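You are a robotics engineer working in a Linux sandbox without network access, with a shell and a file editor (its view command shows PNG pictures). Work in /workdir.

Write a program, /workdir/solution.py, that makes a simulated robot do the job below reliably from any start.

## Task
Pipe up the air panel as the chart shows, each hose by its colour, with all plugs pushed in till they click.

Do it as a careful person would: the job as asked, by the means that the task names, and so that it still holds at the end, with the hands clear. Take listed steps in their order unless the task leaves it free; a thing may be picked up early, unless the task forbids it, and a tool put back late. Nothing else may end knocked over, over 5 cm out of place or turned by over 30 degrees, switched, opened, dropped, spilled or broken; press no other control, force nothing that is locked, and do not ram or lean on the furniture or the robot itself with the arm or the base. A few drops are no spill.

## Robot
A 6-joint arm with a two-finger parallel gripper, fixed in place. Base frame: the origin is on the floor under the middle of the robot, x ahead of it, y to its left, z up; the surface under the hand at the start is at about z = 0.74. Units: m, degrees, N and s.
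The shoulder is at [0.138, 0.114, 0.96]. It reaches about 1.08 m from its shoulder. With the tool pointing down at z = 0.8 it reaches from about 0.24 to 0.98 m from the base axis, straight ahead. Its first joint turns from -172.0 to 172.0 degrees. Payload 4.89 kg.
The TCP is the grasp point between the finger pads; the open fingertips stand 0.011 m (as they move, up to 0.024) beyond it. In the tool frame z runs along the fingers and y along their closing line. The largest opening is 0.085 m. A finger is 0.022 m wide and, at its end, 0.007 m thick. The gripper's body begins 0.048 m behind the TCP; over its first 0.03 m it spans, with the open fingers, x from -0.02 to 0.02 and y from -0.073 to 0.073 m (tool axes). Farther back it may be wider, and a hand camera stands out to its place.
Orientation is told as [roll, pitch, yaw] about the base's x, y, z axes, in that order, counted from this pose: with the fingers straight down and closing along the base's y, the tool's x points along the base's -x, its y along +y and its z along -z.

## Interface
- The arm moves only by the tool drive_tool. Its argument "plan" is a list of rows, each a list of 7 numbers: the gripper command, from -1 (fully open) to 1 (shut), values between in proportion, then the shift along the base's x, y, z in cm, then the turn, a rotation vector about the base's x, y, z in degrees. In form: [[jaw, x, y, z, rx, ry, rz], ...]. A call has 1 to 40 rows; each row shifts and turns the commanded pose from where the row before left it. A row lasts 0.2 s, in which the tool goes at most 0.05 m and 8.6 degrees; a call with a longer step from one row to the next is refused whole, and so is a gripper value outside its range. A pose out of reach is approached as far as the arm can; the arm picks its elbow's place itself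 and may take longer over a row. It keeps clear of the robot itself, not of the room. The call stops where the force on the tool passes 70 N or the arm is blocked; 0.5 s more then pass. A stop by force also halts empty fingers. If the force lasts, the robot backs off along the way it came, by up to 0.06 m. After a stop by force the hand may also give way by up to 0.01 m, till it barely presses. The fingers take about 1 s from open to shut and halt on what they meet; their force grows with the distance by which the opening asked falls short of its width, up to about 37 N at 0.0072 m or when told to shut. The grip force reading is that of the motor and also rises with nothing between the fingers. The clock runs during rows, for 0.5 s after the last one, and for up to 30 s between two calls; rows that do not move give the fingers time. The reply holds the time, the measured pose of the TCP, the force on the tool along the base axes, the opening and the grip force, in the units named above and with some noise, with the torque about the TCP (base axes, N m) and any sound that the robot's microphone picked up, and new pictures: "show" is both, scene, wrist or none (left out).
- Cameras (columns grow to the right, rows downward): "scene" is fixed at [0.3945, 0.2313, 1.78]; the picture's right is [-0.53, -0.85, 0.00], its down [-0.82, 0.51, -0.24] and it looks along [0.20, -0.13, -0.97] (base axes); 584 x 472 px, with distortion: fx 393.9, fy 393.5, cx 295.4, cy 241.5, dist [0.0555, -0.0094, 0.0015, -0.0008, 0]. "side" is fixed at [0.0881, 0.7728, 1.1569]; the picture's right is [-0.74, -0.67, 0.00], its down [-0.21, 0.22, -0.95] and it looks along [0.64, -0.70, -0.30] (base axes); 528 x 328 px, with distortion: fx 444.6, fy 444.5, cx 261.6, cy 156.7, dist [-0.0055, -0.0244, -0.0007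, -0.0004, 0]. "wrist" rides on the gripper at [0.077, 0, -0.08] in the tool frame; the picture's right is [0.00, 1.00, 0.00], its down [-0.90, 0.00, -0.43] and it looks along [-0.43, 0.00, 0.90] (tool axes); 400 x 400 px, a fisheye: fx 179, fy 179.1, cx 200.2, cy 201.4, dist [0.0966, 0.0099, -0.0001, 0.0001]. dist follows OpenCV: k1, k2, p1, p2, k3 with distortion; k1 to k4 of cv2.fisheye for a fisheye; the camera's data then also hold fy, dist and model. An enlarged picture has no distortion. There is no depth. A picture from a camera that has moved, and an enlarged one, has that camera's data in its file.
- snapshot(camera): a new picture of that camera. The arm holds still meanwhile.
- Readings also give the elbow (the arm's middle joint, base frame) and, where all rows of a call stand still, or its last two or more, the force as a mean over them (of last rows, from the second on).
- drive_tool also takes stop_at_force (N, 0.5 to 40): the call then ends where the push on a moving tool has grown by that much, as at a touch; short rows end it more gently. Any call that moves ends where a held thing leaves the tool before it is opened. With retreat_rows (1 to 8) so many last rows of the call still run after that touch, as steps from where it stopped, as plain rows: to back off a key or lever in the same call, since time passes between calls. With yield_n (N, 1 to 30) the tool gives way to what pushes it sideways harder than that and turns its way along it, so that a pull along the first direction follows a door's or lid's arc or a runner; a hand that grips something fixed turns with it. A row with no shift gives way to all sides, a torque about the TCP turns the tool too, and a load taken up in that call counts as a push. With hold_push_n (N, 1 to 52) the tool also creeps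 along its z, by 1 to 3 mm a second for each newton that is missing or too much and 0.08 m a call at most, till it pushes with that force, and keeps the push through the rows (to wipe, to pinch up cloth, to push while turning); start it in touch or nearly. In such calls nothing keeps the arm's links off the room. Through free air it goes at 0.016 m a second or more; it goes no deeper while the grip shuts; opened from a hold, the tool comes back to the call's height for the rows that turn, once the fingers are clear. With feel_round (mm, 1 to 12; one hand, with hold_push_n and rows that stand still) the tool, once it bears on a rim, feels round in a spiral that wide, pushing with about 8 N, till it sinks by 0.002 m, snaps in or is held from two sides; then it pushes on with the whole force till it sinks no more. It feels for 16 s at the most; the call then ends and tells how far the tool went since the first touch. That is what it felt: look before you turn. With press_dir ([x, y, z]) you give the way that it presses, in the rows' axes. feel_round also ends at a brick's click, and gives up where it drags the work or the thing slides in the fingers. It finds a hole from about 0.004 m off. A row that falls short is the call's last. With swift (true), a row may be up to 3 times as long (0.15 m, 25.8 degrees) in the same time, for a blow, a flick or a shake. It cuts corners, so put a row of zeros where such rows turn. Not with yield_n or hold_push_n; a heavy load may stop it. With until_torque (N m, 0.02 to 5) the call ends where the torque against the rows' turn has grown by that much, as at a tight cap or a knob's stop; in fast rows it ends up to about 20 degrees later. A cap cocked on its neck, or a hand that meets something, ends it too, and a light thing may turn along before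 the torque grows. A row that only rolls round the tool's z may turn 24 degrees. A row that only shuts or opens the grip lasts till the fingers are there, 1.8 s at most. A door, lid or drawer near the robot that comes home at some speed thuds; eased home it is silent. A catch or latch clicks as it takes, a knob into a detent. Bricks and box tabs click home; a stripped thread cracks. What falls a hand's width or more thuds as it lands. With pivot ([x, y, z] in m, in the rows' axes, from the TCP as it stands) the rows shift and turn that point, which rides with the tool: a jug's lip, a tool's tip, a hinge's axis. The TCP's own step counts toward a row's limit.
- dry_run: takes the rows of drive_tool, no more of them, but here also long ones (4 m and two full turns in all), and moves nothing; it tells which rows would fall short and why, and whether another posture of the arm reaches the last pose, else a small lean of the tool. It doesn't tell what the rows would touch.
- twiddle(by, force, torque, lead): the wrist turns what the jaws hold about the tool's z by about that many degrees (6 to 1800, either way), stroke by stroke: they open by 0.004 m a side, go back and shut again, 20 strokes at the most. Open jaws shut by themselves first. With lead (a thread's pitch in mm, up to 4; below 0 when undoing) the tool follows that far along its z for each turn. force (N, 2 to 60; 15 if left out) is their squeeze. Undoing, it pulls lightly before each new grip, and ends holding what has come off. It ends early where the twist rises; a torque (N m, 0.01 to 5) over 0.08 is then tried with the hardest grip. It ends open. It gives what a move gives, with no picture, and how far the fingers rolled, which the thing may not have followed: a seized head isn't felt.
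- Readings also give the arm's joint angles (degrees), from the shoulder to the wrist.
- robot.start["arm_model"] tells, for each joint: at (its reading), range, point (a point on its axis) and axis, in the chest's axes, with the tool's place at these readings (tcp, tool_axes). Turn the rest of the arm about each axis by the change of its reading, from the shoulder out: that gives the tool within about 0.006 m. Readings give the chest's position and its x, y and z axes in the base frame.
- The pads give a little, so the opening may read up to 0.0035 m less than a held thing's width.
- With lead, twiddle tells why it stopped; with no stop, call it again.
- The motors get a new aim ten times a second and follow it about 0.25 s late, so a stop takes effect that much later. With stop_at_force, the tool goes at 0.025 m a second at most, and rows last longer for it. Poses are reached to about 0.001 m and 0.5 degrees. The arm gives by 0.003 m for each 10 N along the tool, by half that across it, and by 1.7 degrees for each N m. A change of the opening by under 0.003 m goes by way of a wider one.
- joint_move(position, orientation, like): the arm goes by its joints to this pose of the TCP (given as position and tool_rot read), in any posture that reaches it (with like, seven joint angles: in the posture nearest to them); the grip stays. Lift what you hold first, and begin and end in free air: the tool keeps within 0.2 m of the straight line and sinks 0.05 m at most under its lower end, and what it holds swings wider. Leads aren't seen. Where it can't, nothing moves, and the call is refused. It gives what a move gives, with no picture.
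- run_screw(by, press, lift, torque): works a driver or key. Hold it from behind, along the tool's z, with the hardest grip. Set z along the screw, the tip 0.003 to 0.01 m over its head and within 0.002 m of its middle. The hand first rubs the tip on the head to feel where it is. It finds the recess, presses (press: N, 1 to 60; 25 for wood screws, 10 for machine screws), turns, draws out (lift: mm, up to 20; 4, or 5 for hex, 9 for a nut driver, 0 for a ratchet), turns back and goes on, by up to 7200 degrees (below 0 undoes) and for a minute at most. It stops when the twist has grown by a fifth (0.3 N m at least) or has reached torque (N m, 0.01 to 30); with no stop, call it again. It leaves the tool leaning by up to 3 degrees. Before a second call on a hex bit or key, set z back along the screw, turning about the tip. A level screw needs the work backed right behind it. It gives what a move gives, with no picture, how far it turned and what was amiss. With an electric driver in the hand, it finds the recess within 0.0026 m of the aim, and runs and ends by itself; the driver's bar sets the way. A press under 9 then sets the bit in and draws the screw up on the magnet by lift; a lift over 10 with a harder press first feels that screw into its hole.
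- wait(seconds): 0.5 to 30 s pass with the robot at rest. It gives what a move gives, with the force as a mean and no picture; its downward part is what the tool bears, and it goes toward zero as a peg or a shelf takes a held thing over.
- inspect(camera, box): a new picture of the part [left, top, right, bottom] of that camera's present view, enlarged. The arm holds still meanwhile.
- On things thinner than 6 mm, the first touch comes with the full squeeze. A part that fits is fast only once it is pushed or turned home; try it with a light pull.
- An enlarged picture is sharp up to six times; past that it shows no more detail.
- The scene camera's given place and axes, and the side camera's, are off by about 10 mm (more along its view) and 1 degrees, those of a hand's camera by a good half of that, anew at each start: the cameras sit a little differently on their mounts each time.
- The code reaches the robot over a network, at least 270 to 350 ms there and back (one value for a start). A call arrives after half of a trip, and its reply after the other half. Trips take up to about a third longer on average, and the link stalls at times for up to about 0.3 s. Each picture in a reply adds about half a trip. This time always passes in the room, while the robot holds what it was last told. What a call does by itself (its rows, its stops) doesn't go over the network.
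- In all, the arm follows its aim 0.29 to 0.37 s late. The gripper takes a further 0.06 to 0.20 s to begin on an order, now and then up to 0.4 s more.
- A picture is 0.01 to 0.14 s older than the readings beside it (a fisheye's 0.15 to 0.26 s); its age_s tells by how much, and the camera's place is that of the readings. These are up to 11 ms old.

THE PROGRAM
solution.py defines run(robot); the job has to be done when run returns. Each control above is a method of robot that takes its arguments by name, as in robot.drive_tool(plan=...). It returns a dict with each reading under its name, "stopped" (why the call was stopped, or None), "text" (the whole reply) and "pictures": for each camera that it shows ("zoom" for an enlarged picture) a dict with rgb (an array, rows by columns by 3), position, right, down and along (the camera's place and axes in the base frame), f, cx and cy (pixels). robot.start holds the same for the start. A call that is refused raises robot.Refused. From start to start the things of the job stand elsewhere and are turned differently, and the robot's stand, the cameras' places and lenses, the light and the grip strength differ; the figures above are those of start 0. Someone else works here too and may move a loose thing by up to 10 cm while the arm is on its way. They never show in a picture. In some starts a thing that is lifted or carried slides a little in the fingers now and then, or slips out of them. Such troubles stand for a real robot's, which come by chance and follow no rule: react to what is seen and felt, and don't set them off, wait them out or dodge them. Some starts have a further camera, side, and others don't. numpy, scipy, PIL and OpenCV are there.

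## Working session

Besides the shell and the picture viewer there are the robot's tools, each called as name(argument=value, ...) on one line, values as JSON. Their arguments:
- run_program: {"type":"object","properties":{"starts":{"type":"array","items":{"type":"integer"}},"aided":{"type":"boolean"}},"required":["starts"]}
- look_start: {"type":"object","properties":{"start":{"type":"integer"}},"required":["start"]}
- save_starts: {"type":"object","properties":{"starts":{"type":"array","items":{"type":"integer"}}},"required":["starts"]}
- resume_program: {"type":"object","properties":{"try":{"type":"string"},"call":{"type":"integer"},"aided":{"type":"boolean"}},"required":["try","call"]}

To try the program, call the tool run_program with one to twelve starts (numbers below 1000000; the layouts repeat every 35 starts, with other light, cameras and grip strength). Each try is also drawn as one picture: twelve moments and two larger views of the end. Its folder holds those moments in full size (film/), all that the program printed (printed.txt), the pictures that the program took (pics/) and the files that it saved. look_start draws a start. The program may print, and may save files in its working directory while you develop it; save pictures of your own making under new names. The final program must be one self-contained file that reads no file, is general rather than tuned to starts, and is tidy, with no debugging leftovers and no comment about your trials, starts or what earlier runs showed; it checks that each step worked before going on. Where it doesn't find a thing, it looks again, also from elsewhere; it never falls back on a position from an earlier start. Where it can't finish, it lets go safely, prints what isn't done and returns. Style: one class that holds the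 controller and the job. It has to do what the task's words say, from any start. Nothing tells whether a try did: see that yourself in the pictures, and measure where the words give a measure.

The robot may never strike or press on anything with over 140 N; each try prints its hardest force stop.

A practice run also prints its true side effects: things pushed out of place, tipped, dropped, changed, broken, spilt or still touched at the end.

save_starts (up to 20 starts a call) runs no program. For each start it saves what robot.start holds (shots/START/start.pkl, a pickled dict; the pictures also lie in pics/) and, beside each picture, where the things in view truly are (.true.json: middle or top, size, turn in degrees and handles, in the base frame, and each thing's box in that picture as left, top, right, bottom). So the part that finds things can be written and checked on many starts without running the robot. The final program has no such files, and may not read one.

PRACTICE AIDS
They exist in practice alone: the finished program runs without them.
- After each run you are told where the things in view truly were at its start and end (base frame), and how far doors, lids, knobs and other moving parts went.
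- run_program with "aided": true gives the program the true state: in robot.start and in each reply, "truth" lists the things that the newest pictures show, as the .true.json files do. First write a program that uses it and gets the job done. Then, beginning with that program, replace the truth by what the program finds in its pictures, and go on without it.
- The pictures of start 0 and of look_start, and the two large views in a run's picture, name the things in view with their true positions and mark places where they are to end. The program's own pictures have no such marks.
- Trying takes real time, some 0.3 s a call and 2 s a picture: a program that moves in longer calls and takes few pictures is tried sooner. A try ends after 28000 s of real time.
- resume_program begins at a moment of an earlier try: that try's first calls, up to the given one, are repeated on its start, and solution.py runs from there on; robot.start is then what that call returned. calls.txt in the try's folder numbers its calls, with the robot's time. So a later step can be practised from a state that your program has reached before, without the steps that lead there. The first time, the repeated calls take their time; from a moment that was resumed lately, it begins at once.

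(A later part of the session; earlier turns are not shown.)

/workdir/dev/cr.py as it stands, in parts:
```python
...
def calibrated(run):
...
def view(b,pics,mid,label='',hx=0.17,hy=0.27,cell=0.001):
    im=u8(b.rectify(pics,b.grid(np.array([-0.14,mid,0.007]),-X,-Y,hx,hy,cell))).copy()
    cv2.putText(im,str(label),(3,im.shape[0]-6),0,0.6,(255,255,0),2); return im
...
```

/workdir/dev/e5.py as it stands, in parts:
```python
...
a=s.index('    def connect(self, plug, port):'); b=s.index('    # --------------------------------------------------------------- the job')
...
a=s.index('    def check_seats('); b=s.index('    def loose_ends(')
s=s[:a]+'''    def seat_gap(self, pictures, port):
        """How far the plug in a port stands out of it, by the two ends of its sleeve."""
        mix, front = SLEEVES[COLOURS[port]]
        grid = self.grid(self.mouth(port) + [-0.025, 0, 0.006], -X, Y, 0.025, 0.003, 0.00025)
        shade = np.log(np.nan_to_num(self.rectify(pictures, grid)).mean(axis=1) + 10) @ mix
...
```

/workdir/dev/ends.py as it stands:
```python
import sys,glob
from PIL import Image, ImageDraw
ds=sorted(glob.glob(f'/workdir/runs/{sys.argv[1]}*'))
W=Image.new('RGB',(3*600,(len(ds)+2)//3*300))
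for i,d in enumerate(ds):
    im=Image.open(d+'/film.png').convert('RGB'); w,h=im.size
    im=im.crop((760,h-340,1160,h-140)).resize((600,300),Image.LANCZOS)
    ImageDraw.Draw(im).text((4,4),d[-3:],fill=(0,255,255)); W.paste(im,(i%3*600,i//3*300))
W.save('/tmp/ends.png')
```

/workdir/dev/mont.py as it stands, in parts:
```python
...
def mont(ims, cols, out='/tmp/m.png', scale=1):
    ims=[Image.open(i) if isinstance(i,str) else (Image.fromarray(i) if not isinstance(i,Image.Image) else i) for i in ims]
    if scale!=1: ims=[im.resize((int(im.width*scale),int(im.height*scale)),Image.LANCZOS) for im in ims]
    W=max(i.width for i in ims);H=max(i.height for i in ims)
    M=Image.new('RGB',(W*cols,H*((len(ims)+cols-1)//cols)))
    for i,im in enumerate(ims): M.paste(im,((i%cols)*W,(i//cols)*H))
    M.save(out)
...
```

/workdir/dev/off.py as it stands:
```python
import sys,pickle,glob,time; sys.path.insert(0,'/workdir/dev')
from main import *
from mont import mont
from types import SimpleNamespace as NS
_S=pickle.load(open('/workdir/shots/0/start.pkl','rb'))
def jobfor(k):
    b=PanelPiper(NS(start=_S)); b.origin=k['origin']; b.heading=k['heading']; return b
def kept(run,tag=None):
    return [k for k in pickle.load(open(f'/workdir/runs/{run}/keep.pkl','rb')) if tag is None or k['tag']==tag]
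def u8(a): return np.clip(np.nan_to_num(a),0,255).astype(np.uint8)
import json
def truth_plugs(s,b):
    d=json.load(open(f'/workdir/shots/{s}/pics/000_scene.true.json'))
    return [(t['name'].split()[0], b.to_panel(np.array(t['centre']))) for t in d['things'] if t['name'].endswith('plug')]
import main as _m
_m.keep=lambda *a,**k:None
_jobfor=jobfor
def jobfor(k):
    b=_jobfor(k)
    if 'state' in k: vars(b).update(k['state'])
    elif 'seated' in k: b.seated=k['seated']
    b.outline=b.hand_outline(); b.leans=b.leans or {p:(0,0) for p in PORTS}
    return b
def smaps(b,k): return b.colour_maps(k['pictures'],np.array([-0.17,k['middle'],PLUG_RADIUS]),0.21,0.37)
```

run_program(starts=[459,494,529,468,503,538,470,451])

```text
start 459: the program ran to its end; ended at 616 s after 257 calls; force stops 0; side effects: none; picture: runs/038_start459/film.png
truly, at the start (base frame, m): black air hose middle [0.554, 0.494, 0.742]; black hose plug middle [0.518, 0.361, 0.747], turned 4.0 degrees; black hose plug middle [0.574, 0.357, 0.747], turned 6.0 degrees; black air hose middle [0.706, 0.596, 0.742]; black hose plug middle [0.659, 0.466, 0.747], turned -1.0 degrees; black hose plug middle [0.714, 0.458, 0.747], turned 1.0 degrees; blue air hose middle [0.478, -0.048, 0.742]; blue hose plug middle [0.507, 0.087, 0.747], turned 157.0 degrees; blue hose plug middle [0.558, 0.064, 0.747], turned 157.0 degrees; white air hose middle [0.523, 0.166, 0.743]; white hose plug middle [0.525, 0.253, 0.747], turned -73.0 degrees; white hose plug middle [0.578, 0.234, 0.747], turned -139.0 degrees; blue air hose middle [0.596, -0.015, 0.742]; blue hose plug middle [0.657, 0.109, 0.747], turned 154.0 degrees; blue hose plug middle [0.701, 0.074, 0.747], turned 151.0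 degrees; red air hose middle [0.661, 0.347, 0.746]
truly, at the end (base frame, m): black air hose middle [0.599, 0.389, 0.756]; black hose plug middle [0.724, 0.283, 0.78], turned -92.0 degrees; black hose plug middle [0.724, 0.495, 0.78], turned -96.0 degrees; black air hose middle [0.62, 0.405, 0.762]; black hose plug middle [0.724, 0.241, 0.781], turned 55.0 degrees; black hose plug middle [0.724, 0.57, 0.78], turned 117.0 degrees; blue air hose middle [0.625, 0.026, 0.758]; blue hose plug middle [0.724, 0.199, 0.78], turned 88.0 degrees; blue hose plug middle [0.724, -0.145, 0.78], turned 91.0 degrees; white air hose middle [0.645, 0.096, 0.773]; white hose plug middle [0.724, 0.157, 0.78], turned -86.0 degrees; white hose plug middle [0.724, 0.035, 0.78], turned -91.0 degrees; blue air hose middle [0.593, 0.037, 0.757]; blue hose plug middle [0.724, 0.115, 0.78], turned 106.0 degrees; blue hose plug middle [0.724, -0.04, 0.78], turned -92.0 degrees; red air hose middle [0.669, 0.364, 0.756]
All hoses are plugged in.

start 494: the program ran to its end; ended at 606 s after 253 calls; force stops 0; side effects: none; picture: runs/038_start494/film.png
truly, at the start (base frame, m): black air hose middle [0.554, 0.494, 0.742]; black hose plug middle [0.518, 0.361, 0.747], turned 4.0 degrees; black hose plug middle [0.574, 0.357, 0.747], turned 6.0 degrees; black air hose middle [0.706, 0.596, 0.742]; black hose plug middle [0.659, 0.466, 0.747], turned -1.0 degrees; black hose plug middle [0.714, 0.458, 0.747], turned 1.0 degrees; blue air hose middle [0.478, -0.048, 0.742]; blue hose plug middle [0.507, 0.087, 0.747], turned 157.0 degrees; blue hose plug middle [0.558, 0.064, 0.747], turned 157.0 degrees; white air hose middle [0.523, 0.166, 0.743]; white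 hose plug middle [0.525, 0.253, 0.747], turned -73.0 degrees; white hose plug middle [0.578, 0.234, 0.747], turned -139.0 degrees; blue air hose middle [0.596, -0.015, 0.742]; blue hose plug middle [0.657, 0.109, 0.747], turned 154.0 degrees; blue hose plug middle [0.701, 0.074, 0.747], turned 151.0 degrees; red air hose middle [0.661, 0.347, 0.746]
truly, at the end (base frame, m): black air hose middle [0.599, 0.389, 0.756]; black hose plug middle [0.724, 0.283, 0.78], turned -96.0 degrees; black hose plug middle [0.724, 0.495, 0.78], turned 90.0 degrees; black air hose middle [0.619, 0.406, 0.762]; black hose plug middle [0.724, 0.241, 0.78], turned -89.0 degrees; black hose plug middle [0.724, 0.57, 0.78], turned 97.0 degrees; blue air hose middle [0.625, 0.027, 0.76]; blue hose plug middle [0.724, 0.199, 0.78], turned 114.0 degrees; blue hose plug middle [0.724, -0.145, 0.78], turned 91.0 degrees; white air hose middle [0.645, 0.095, 0.77]; white hose plug middle [0.724, 0.157, 0.78], turned 90.0 degrees; white hose plug middle [0.724, 0.035, 0.78], turned 93.0 degrees; blue air hose middle [0.594, 0.039, 0.756]; blue hose plug middle [0.724, 0.115, 0.78], turned 102.0 degrees; blue hose plug middle [0.724, -0.04, 0.78], turned -92.0 degrees; red air hose middle [0.669, 0.363, 0.756]
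All hoses are plugged in.

start 529: the program ran to its end; ended at 579 s after 243 calls; force stops 0; side effects: none; picture: runs/038_start529/film.png
truly, at the start (base frame, m): black air hose middle [0.554, 0.494, 0.742]; black hose plug middle [0.518, 0.36, 0.747], turned 4.0 degrees; black hose plug middle [0.574, 0.357, 0.747], turned 6.0 degrees; black air hose middle [0.707, 0.596, 0.742]; black hose plug middle [0.659, 0.466, 0.747], turned -1.0 degrees; black hose plug middle [0.714, 0.458, 0.747], turned 1.0 degrees; blue air hose middle [0.478, -0.049, 0.742]; blue hose plug middle [0.507, 0.087, 0.747], turned 157.0 degrees; blue hose plug middle [0.558, 0.064, 0.747], turned 157.0 degrees; white air hose middle [0.524, 0.166, 0.743]; white hose plug middle [0.525, 0.253, 0.747], turned -73.0 degrees; white hose plug middle [0.578, 0.234, 0.747], turned -139.0 degrees; blue air hose middle [0.596, -0.016, 0.742]; blue hose plug middle [0.657, 0.109, 0.747], turned 154.0 degrees; blue hose plug middle [0.701, 0.074, 0.747], turned 151.0 degrees; red air hose middle [0.661, 0.347, 0.746]
truly, at the end (base frame, m): black air hose middle [0.599, 0.389, 0.756]; black hose plug middle [0.724, 0.283, 0.78], turned -93.0 degrees; black hose plug middle [0.724, 0.495, 0.78], turned -82.0 degrees; black air hose middle [0.619, 0.405, 0.761]; black hose plug middle [0.724, 0.241, 0.78], turned 100.0 degrees; black hose plug middle [0.724, 0.57, 0.78], turned 163.0 degrees; blue air hose middle [0.625, 0.027, 0.76]; blue hose plug middle [0.724, 0.199, 0.78], turned -63.0 degrees; blue hose plug middle [0.724, -0.145, 0.78], turned 91.0 degrees; white air hose middle [0.645, 0.096, 0.77]; white hose plug middle [0.724, 0.157, 0.78], turned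 -91.0 degrees; white hose plug middle [0.724, 0.035, 0.78], turned 56.0 degrees; blue air hose middle [0.594, 0.039, 0.756]; blue hose plug middle [0.724, 0.115, 0.78], turned -96.0 degrees; blue hose plug middle [0.724, -0.04, 0.78], turned -91.0 degrees; red air hose middle [0.669, 0.364, 0.756]
All hoses are plugged in.

start 468: the program ran to its end; ended at 631 s after 256 calls; force stops 0; side effects: none; picture: runs/038_start468/film.png
truly, at the start (base frame, m): black air hose middle [0.513, 0.453, 0.74]; black hose plug middle [0.545, 0.318, 0.747], turned -153.0 degrees; black hose plug middle [0.595, 0.343, 0.747], turned -154.0 degrees; black air hose middle [0.73, 0.456, 0.742]; black hose plug middle [0.713, 0.319, 0.747], turned 163.0 degrees; black hose plug middle [0.769, 0.323, 0.747], turned 12.0 degrees; blue air hose middle [0.603, -0.162, 0.742]; blue hose plug middle [0.534, -0.042, 0.747], turned -151.0 degrees; blue hose plug middle [0.588, -0.025, 0.747], turned -152.0 degrees; white air hose middle [0.552, 0.052, 0.743]; white hose plug middle [0.58, 0.134, 0.747], turned -91.0 degrees; white hose plug middle [0.625, 0.099, 0.747], turned -156.0 degrees; blue air hose middle [0.678, -0.058, 0.742]; blue hose plug middle [0.688, 0.08, 0.747], turned 175.0 degrees; blue hose plug middle [0.742, 0.065, 0.747], turned 174.0 degrees; red air hose middle [0.723, 0.287, 0.746]
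truly, at the end (base frame, m): black air hose middle [0.649, 0.339, 0.758]; black hose plug middle [0.774, 0.233, 0.78], turned -97.0 degrees; black hose plug middle [0.774, 0.445, 0.78], turned -90.0 degrees; black air hose middle [0.67, 0.356, 0.76]; black hose plug middle [0.774, 0.191, 0.78], turned -83.0 degrees; black hose plug middle [0.774, 0.52, 0.78], turned 94.0 degrees; blue air hose middle [0.673, -0.024, 0.763]; blue hose plug middle [0.774, 0.149, 0.78], turned 83.0 degrees; blue hose plug middle [0.774, -0.195, 0.78], turned 91.0 degrees; white air hose middle [0.696, 0.045, 0.767]; white hose plug middle [0.774, 0.107, 0.78], turned 88.0 degrees; white hose plug middle [0.774, -0.015, 0.78], turned 91.0 degrees; blue air hose middle [0.648, -0.029, 0.756]; blue hose plug middle [0.774, 0.065, 0.78], turned -87.0 degrees; blue hose plug middle [0.774, -0.09, 0.78], turned -88.0 degrees; red air hose middle [0.723, 0.305, 0.755]
All hoses are plugged in.

start 503: the program ran to its end; ended at 559 s after 239 calls; force stops 0; side effects: none; picture: runs/038_start503/film.png
truly, at the start (base frame, m): black air hose middle [0.513, 0.453, 0.74]; black hose plug middle [0.545, 0.318, 0.747], turned -153.0 degrees; black hose plug middle [0.595, 0.343, 0.747], turned -154.0 degrees; black air hose middle [0.73, 0.456, 0.742]; black hose plug middle [0.713, 0.319, 0.747], turned 163.0 degrees; black hose plug middle [0.769, 0.323, 0.747], turned 12.0 degrees; blue air hose middle [0.603, -0.162, 0.742]; blue hose plug middle [0.534, -0.042, 0.747], turned -151.0 degrees; blue hose plug middle [0.588, -0.025, 0.747], turned -152.0 degrees; white air hose middle [0.552, 0.052, 0.743]; white hose plug middle [0.58, 0.134, 0.747],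 turned -91.0 degrees; white hose plug middle [0.625, 0.099, 0.747], turned -156.0 degrees; blue air hose middle [0.678, -0.058, 0.742]; blue hose plug middle [0.688, 0.08, 0.747], turned 175.0 degrees; blue hose plug middle [0.742, 0.065, 0.747], turned 174.0 degrees; red air hose middle [0.723, 0.287, 0.746]
truly, at the end (base frame, m): black air hose middle [0.649, 0.341, 0.756]; black hose plug middle [0.774, 0.233, 0.78], turned -92.0 degrees; black hose plug middle [0.774, 0.445, 0.78], turned -91.0 degrees; black air hose middle [0.692, 0.356, 0.766]; black hose plug middle [0.774, 0.52, 0.78], turned -89.0 degrees; black hose plug middle [0.774, 0.191, 0.78], turned 89.0 degrees; blue air hose middle [0.673, -0.024, 0.762]; blue hose plug middle [0.774, 0.149, 0.78], turned 86.0 degrees; blue hose plug middle [0.774, -0.195, 0.78], turned 95.0 degrees; white air hose middle [0.695, 0.045, 0.771]; white hose plug middle [0.774, 0.107, 0.78], turned 84.0 degrees; white hose plug middle [0.774, -0.015, 0.78], turned 85.0 degrees; blue air hose middle [0.647, -0.03, 0.756]; blue hose plug middle [0.774, 0.065, 0.78], turned 94.0 degrees; blue hose plug middle [0.774, -0.09, 0.78], turned -91.0 degrees; red air hose middle [0.722, 0.312, 0.755]
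All hoses are plugged in.

start 538: the program ran to its end; ended at 602 s after 255 calls; force stops 0; side effects: none; picture: runs/038_start538/film.png
truly, at the start (base frame, m): black air hose middle [0.513, 0.453, 0.74]; black hose plug middle [0.545, 0.318, 0.747], turned -153.0 degrees; black hose plug middle [0.595, 0.343, 0.747], turned -154.0 degrees; black air hose middle [0.73, 0.456, 0.742]; black hose plug middle [0.713, 0.319, 0.747], turned 163.0 degrees; black hose plug middle [0.769, 0.323, 0.747], turned 12.0 degrees; blue air hose middle [0.603, -0.162, 0.742]; blue hose plug middle [0.534, -0.042, 0.747], turned -151.0 degrees; blue hose plug middle [0.588, -0.025, 0.747], turned -152.0 degrees; white air hose middle [0.552, 0.052, 0.743]; white hose plug middle [0.58, 0.134, 0.747], turned -91.0 degrees; white hose plug middle [0.625, 0.099, 0.747], turned -156.0 degrees; blue air hose middle [0.678, -0.058, 0.742]; blue hose plug middle [0.688, 0.08, 0.747], turned 175.0 degrees; blue hose plug middle [0.742, 0.065, 0.747], turned 174.0 degrees; red air hose middle [0.723, 0.287, 0.746]
truly, at the end (base frame, m): black air hose middle [0.65, 0.34, 0.755]; black hose plug middle [0.774, 0.233, 0.78], turned -94.0 degrees; black hose plug middle [0.774, 0.445, 0.78], turned -91.0 degrees; black air hose middle [0.669, 0.356, 0.761]; black hose plug middle [0.774, 0.191, 0.78], turned -84.0 degrees; black hose plug middle [0.774, 0.52, 0.78], turned -101.0 degrees; blue air hose middle [0.673, -0.024, 0.763]; blue hose plug middle [0.774, 0.149, 0.78], turned 82.0 degrees; blue hose plug middle [0.774, -0.195, 0.78], turned 112.0 degrees; white air hose middle [0.696, 0.045, 0.767]; white hose plug middle [0.774, 0.107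, 0.78], turned 91.0 degrees; white hose plug middle [0.774, -0.015, 0.78], turned 132.0 degrees; blue air hose middle [0.647, -0.029, 0.756]; blue hose plug middle [0.774, 0.065, 0.78], turned 96.0 degrees; blue hose plug middle [0.774, -0.09, 0.78], turned -91.0 degrees; red air hose middle [0.723, 0.305, 0.755]
All hoses are plugged in.

start 470: the program ran to its end; ended at 519 s after 217 calls; force stops 0; side effects: none; picture: runs/038_start470/film.png
truly, at the start (base frame, m): black air hose middle [0.529, 0.557, 0.742]; black hose plug middle [0.489, 0.417, 0.747], turned 168.0 degrees; black hose plug middle [0.568, 0.428, 0.747], turned -7.0 degrees; black air hose middle [0.573, 0.468, 0.743]; black hose plug middle [0.611, 0.333, 0.747], turned -146.0 degrees; black hose plug middle [0.661, 0.365, 0.747], turned -160.0 degrees; blue air hose middle [0.547, -0.23, 0.742]; blue hose plug middle [0.513, -0.096, 0.747], turned -167.0 degrees; blue hose plug middle [0.569, -0.093, 0.747], turned -168.0 degrees; white air hose middle [0.536, 0.147, 0.743]; white hose plug middle [0.532, 0.234, 0.747], turned -68.0 degrees; white hose plug middle [0.586, 0.219, 0.747], turned -134.0 degrees; blue air hose middle [0.644, -0.207, 0.742]; blue hose plug middle [0.651, -0.068, 0.747], turned 176.0 degrees; blue hose plug middle [0.705, -0.083, 0.747], turned 175.0 degrees; red air hose middle [0.671, 0.285, 0.746]
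truly, at the end (base frame, m): black air hose middle [0.619, 0.359, 0.763]; black hose plug middle [0.724, 0.191, 0.78], turned 52.0 degrees; black hose plug middle [0.724, 0.52, 0.78], turned 91.0 degrees; black air hose middle [0.603, 0.35, 0.757]; black hose plug middle [0.724, 0.233, 0.78], turned -92.0 degrees; black hose plug middle [0.724, 0.445, 0.78], turned -87.0 degrees; blue air hose middle [0.623, -0.023, 0.765]; blue hose plug middle [0.724, 0.149, 0.781], turned -43.0 degrees; blue hose plug middle [0.724, -0.195, 0.78], turned 93.0 degrees; white air hose middle [0.646, 0.045, 0.767]; white hose plug middle [0.724, 0.107, 0.78], turned 90.0 degrees; white hose plug middle [0.724, -0.015, 0.78], turned -91.0 degrees; blue air hose middle [0.593, -0.013, 0.758]; blue hose plug middle [0.724, 0.065, 0.78], turned -98.0 degrees; blue hose plug middle [0.724, -0.09, 0.78], turned -92.0 degrees; red air hose middle [0.669, 0.313, 0.757]
All hoses are plugged in.

start 451: the program ran to its end; ended at 637 s after 255 calls; force stops 0; side effects: none; picture: runs/038_start451/film.png
truly, at the start (base frame, m): black air hose middle [0.683, 0.551, 0.742]; black hose plug middle [0.635, 0.421, 0.747], turned -1.0 degrees; black hose plug middle [0.69, 0.412, 0.747], turned 1.0 degrees; black air hose middle [0.811, 0.585, 0.742]; black hose plug middle [0.805, 0.446, 0.747], turned 17.0 degrees; black hose plug middle [0.86, 0.455, 0.747], turned 19.0 degrees; blue air hose middle [0.628, -0.154, 0.742]; blue hose plug middle [0.639, -0.016, 0.747], turned 166.0 degrees; blue hose plug middle [0.693, -0.032, 0.747], turned 169.0 degrees; white air hose middle [0.724, 0.246, 0.743]; white hose plug middle [0.725, 0.333, 0.747], turned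 -72.0 degrees; white hose plug middle [0.778, 0.315, 0.747], turned -137.0 degrees; blue air hose middle [0.765, -0.151, 0.742]; blue hose plug middle [0.802, -0.017, 0.747], turned 163.0 degrees; blue hose plug middle [0.852, -0.043, 0.747], turned 162.0 degrees; red air hose middle [0.839, 0.307, 0.749]
truly, at the end (base frame, m): black air hose middle [0.77, 0.407, 0.76]; black hose plug middle [0.874, 0.241, 0.78], turned -90.0 degrees; black hose plug middle [0.874, 0.57, 0.78], turned -91.0 degrees; black air hose middle [0.749, 0.39, 0.756]; black hose plug middle [0.874, 0.283, 0.78], turned -91.0 degrees; black hose plug middle [0.873, 0.495, 0.781], turned -86.0 degrees; blue air hose middle [0.773, 0.027, 0.765]; blue hose plug middle [0.874, 0.199, 0.78], turned -91.0 degrees; blue hose plug middle [0.874, -0.145, 0.78], turned -82.0 degrees; white air hose middle [0.796, 0.095, 0.768]; white hose plug middle [0.874, 0.157, 0.78], turned 89.0 degrees; white hose plug middle [0.874, 0.035, 0.78], turned -79.0 degrees; blue air hose middle [0.743, 0.037, 0.758]; blue hose plug middle [0.874, 0.115, 0.78], turned 90.0 degrees; blue hose plug middle [0.874, -0.04, 0.78], turned -90.0 degrees; red air hose middle [0.817, 0.357, 0.762]
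All hoses are plugged in.
```

```bash
cd /workdir; python3 dev/an.py 038; python3 dev/ends.py 038; cd dev; python3 - <<'E' | grep -v calib
from cr import *
ims=[]
for run in ('038_start459','038_start468','038_start503'):
    b,Z_,S=calibrated(run)
    v=[view(b,p,0.18,f'{run[-3:]} {n}',hy=0.3) for n,p,m in S if m>-0.1]; ims+=v[:4]+v[-5:-1]
mont(ims,4,'/tmp/a.png',0.72)
E
```

```text
038_start451 |IN tug2@20|IN|OUT|(black) tug2@64|P|DOWN|VAC|4|(blue) tug2@143|UP|5|3 tug2@189|3|1|2
038_start459 |OUT tug58@20|IN|P|(black) tug2@64|OUT|UP|DOWN|VAC|5|4|3 tug6@177|3|1|2 tug2@226|2
038_start468 |IN tug2@20|IN|OUT tug50@43|OUT clutter_0.55@57 stop@60|OUT clutter_0.59@67 stop@70|P|OUT tug4@91|OUT|UP|DOWN|VAC|5|4|3|1|2
038_start470 |IN|OUT|P|DOWN|VAC|4|UP|5|3 tug2@151|3|1|2
038_start494 |OUT tug58@20|IN stop@37|IN|P|(black) tug2@74|OUT|UP|DOWN|VAC|5|4|3 tug2@187|3|1|2
038_start503 |IN tug2@20 stop@25|IN|OUT tug54@48|OUT stop@65|OUT|P|UP|DOWN|VAC|5|4|3|1|2
038_start529 |OUT tug59@20|IN|P|(black) tug2@64|OUT|UP|DOWN|VAC|5|4|3 tug2@177|3|1|2
038_start538 |IN tug2@20 stop@25|IN|OUT tug4@48 stop@53|OUT tug55@60|OUT|P|UP|DOWN|VAC|5|4|3|1|2 tug2@224|2
```

View /tmp/a.png

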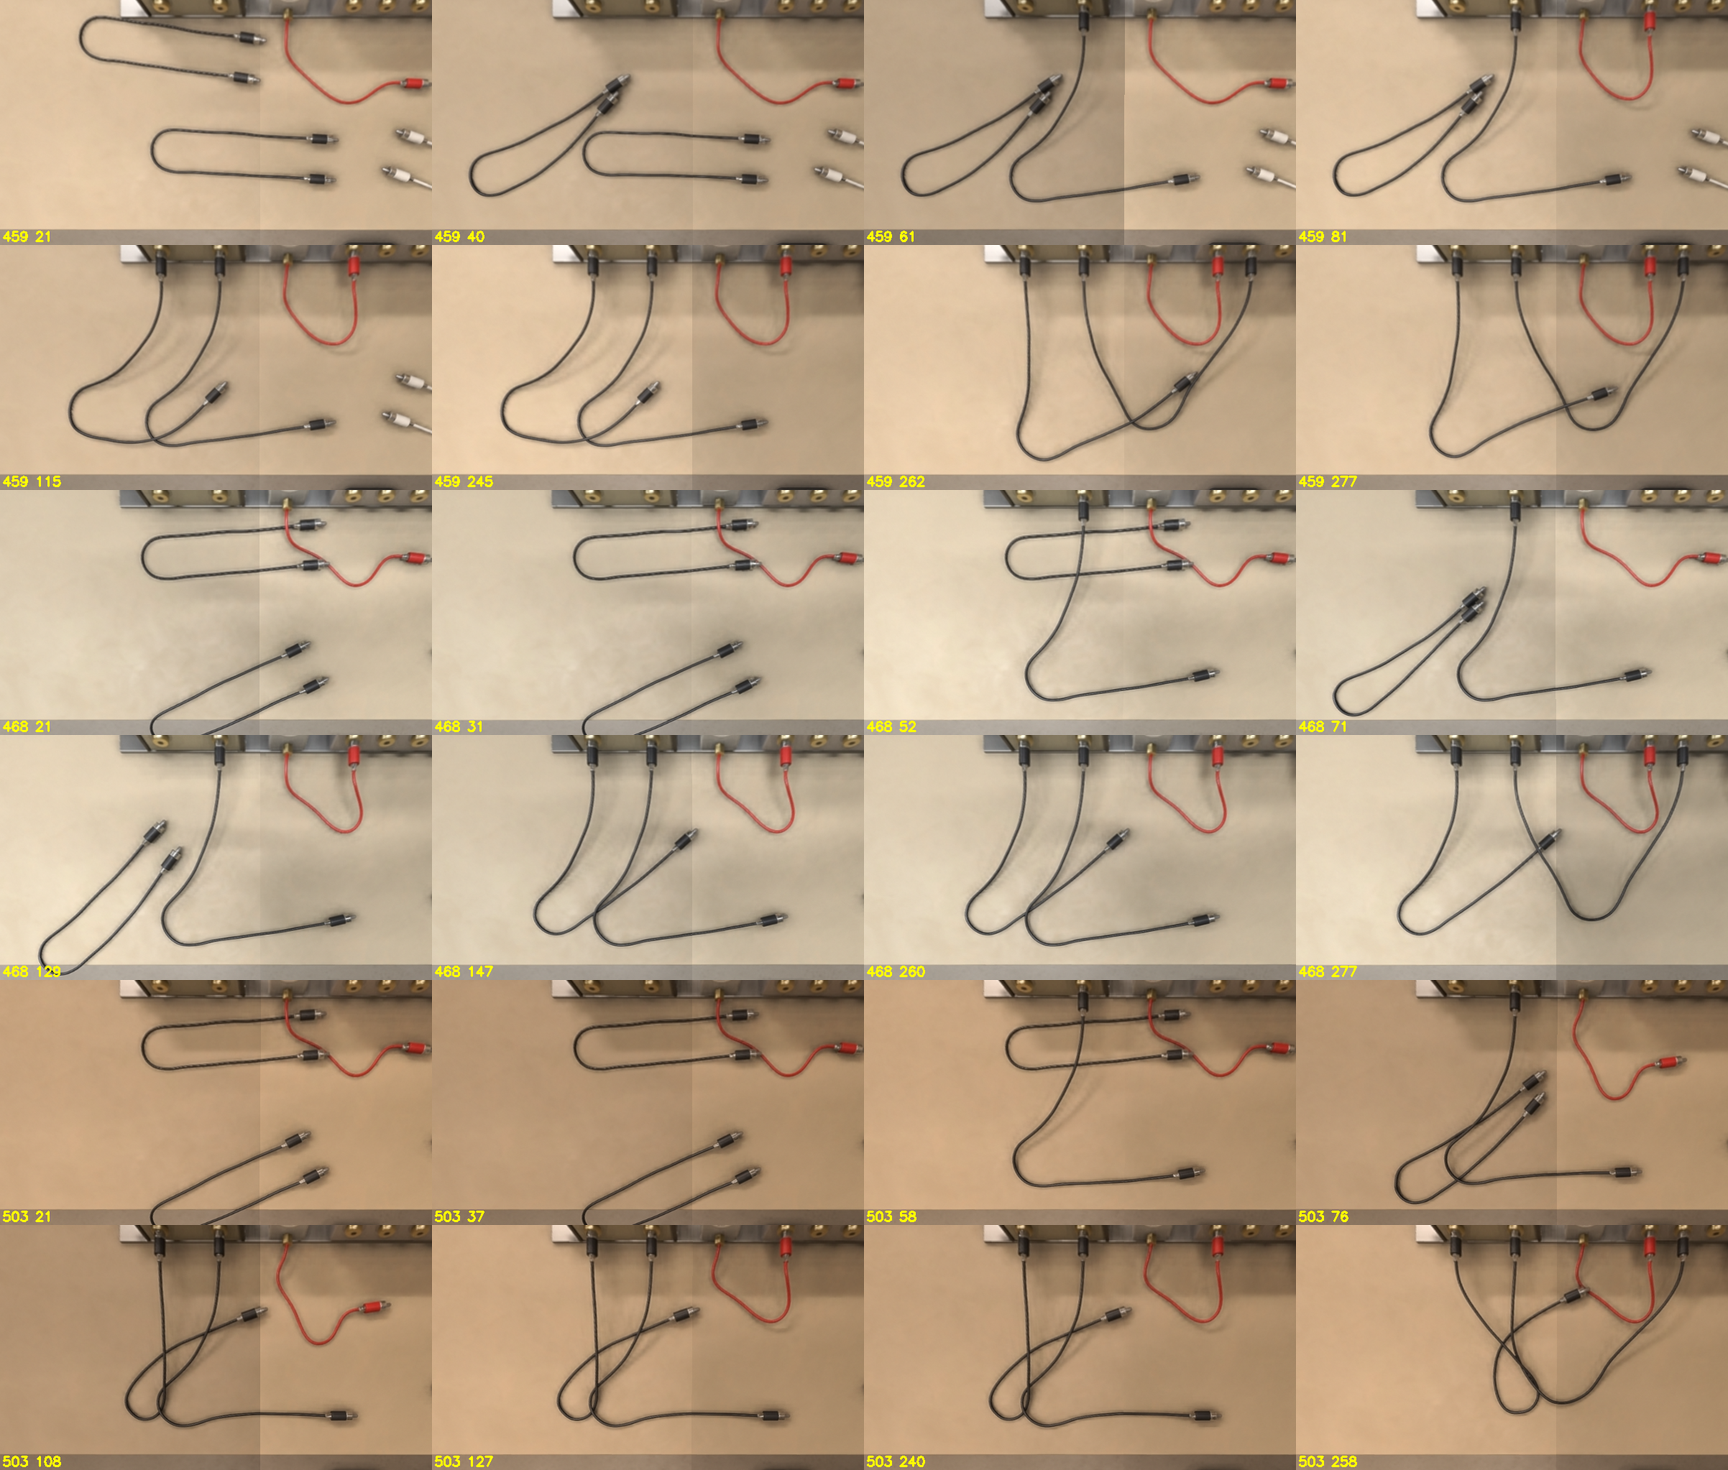

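```bash
cd /workdir/dev; cat an.py
```

```text
# an.py PREFIX : one line per run of events; lower case = tug etc.
import sys,glob,re
for d in sorted(sum((glob.glob(f'/workdir/runs/{p}*') for p in sys.argv[1:]),[])):
    ev=[]; call=0
    for l in open(d+'/log.txt'):
        m=re.match(r'   #(\d+)',l)
        if m:
            call=int(m.group(1))
            h=re.search(r"heard: ([^']*)'",l)
            if h and h.group(1)!='snap': ev.append(f'!{h.group(1)}@{call}')
            for w,t in (('leant','!LEANT'),('left the tool','!slip'),('out of reach','!reach'),('blocked','!BLOCK')):
                if w in l: ev.append(f'{t}@{call}')
            if 'stopped in row' in l and not h and 'as much as was asked' in l: ev.append(f'stop@{call}')
        elif l.startswith('-->'):
            m=re.search(r"colour='(\w+)'.*\)\) (.*)|--> (None)|colour='(\w+)'.*\) (.*)",l); port=l.rsplit(') ',1)[-1].strip()
            ev.append('|'+(port.replace('STOP ','').replace('LIFT ','') if port!='None' and 'colour' in l else '('+(re.search(r"colour='(\w+)'",l).group(1) if 'colour' in l else 'none')+')'))
        elif l.startswith('tug'): ev.append(f'tug{l.split()[1]}@{call}')
        elif l.startswith(('unseen','clutter','put back','seat','Not','Trace','A call')): ev.append(l.strip()[:40].replace(' ','_')+f'@{call}')
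    print(d[14:],' '.join(ev).replace(' |','|'))
```

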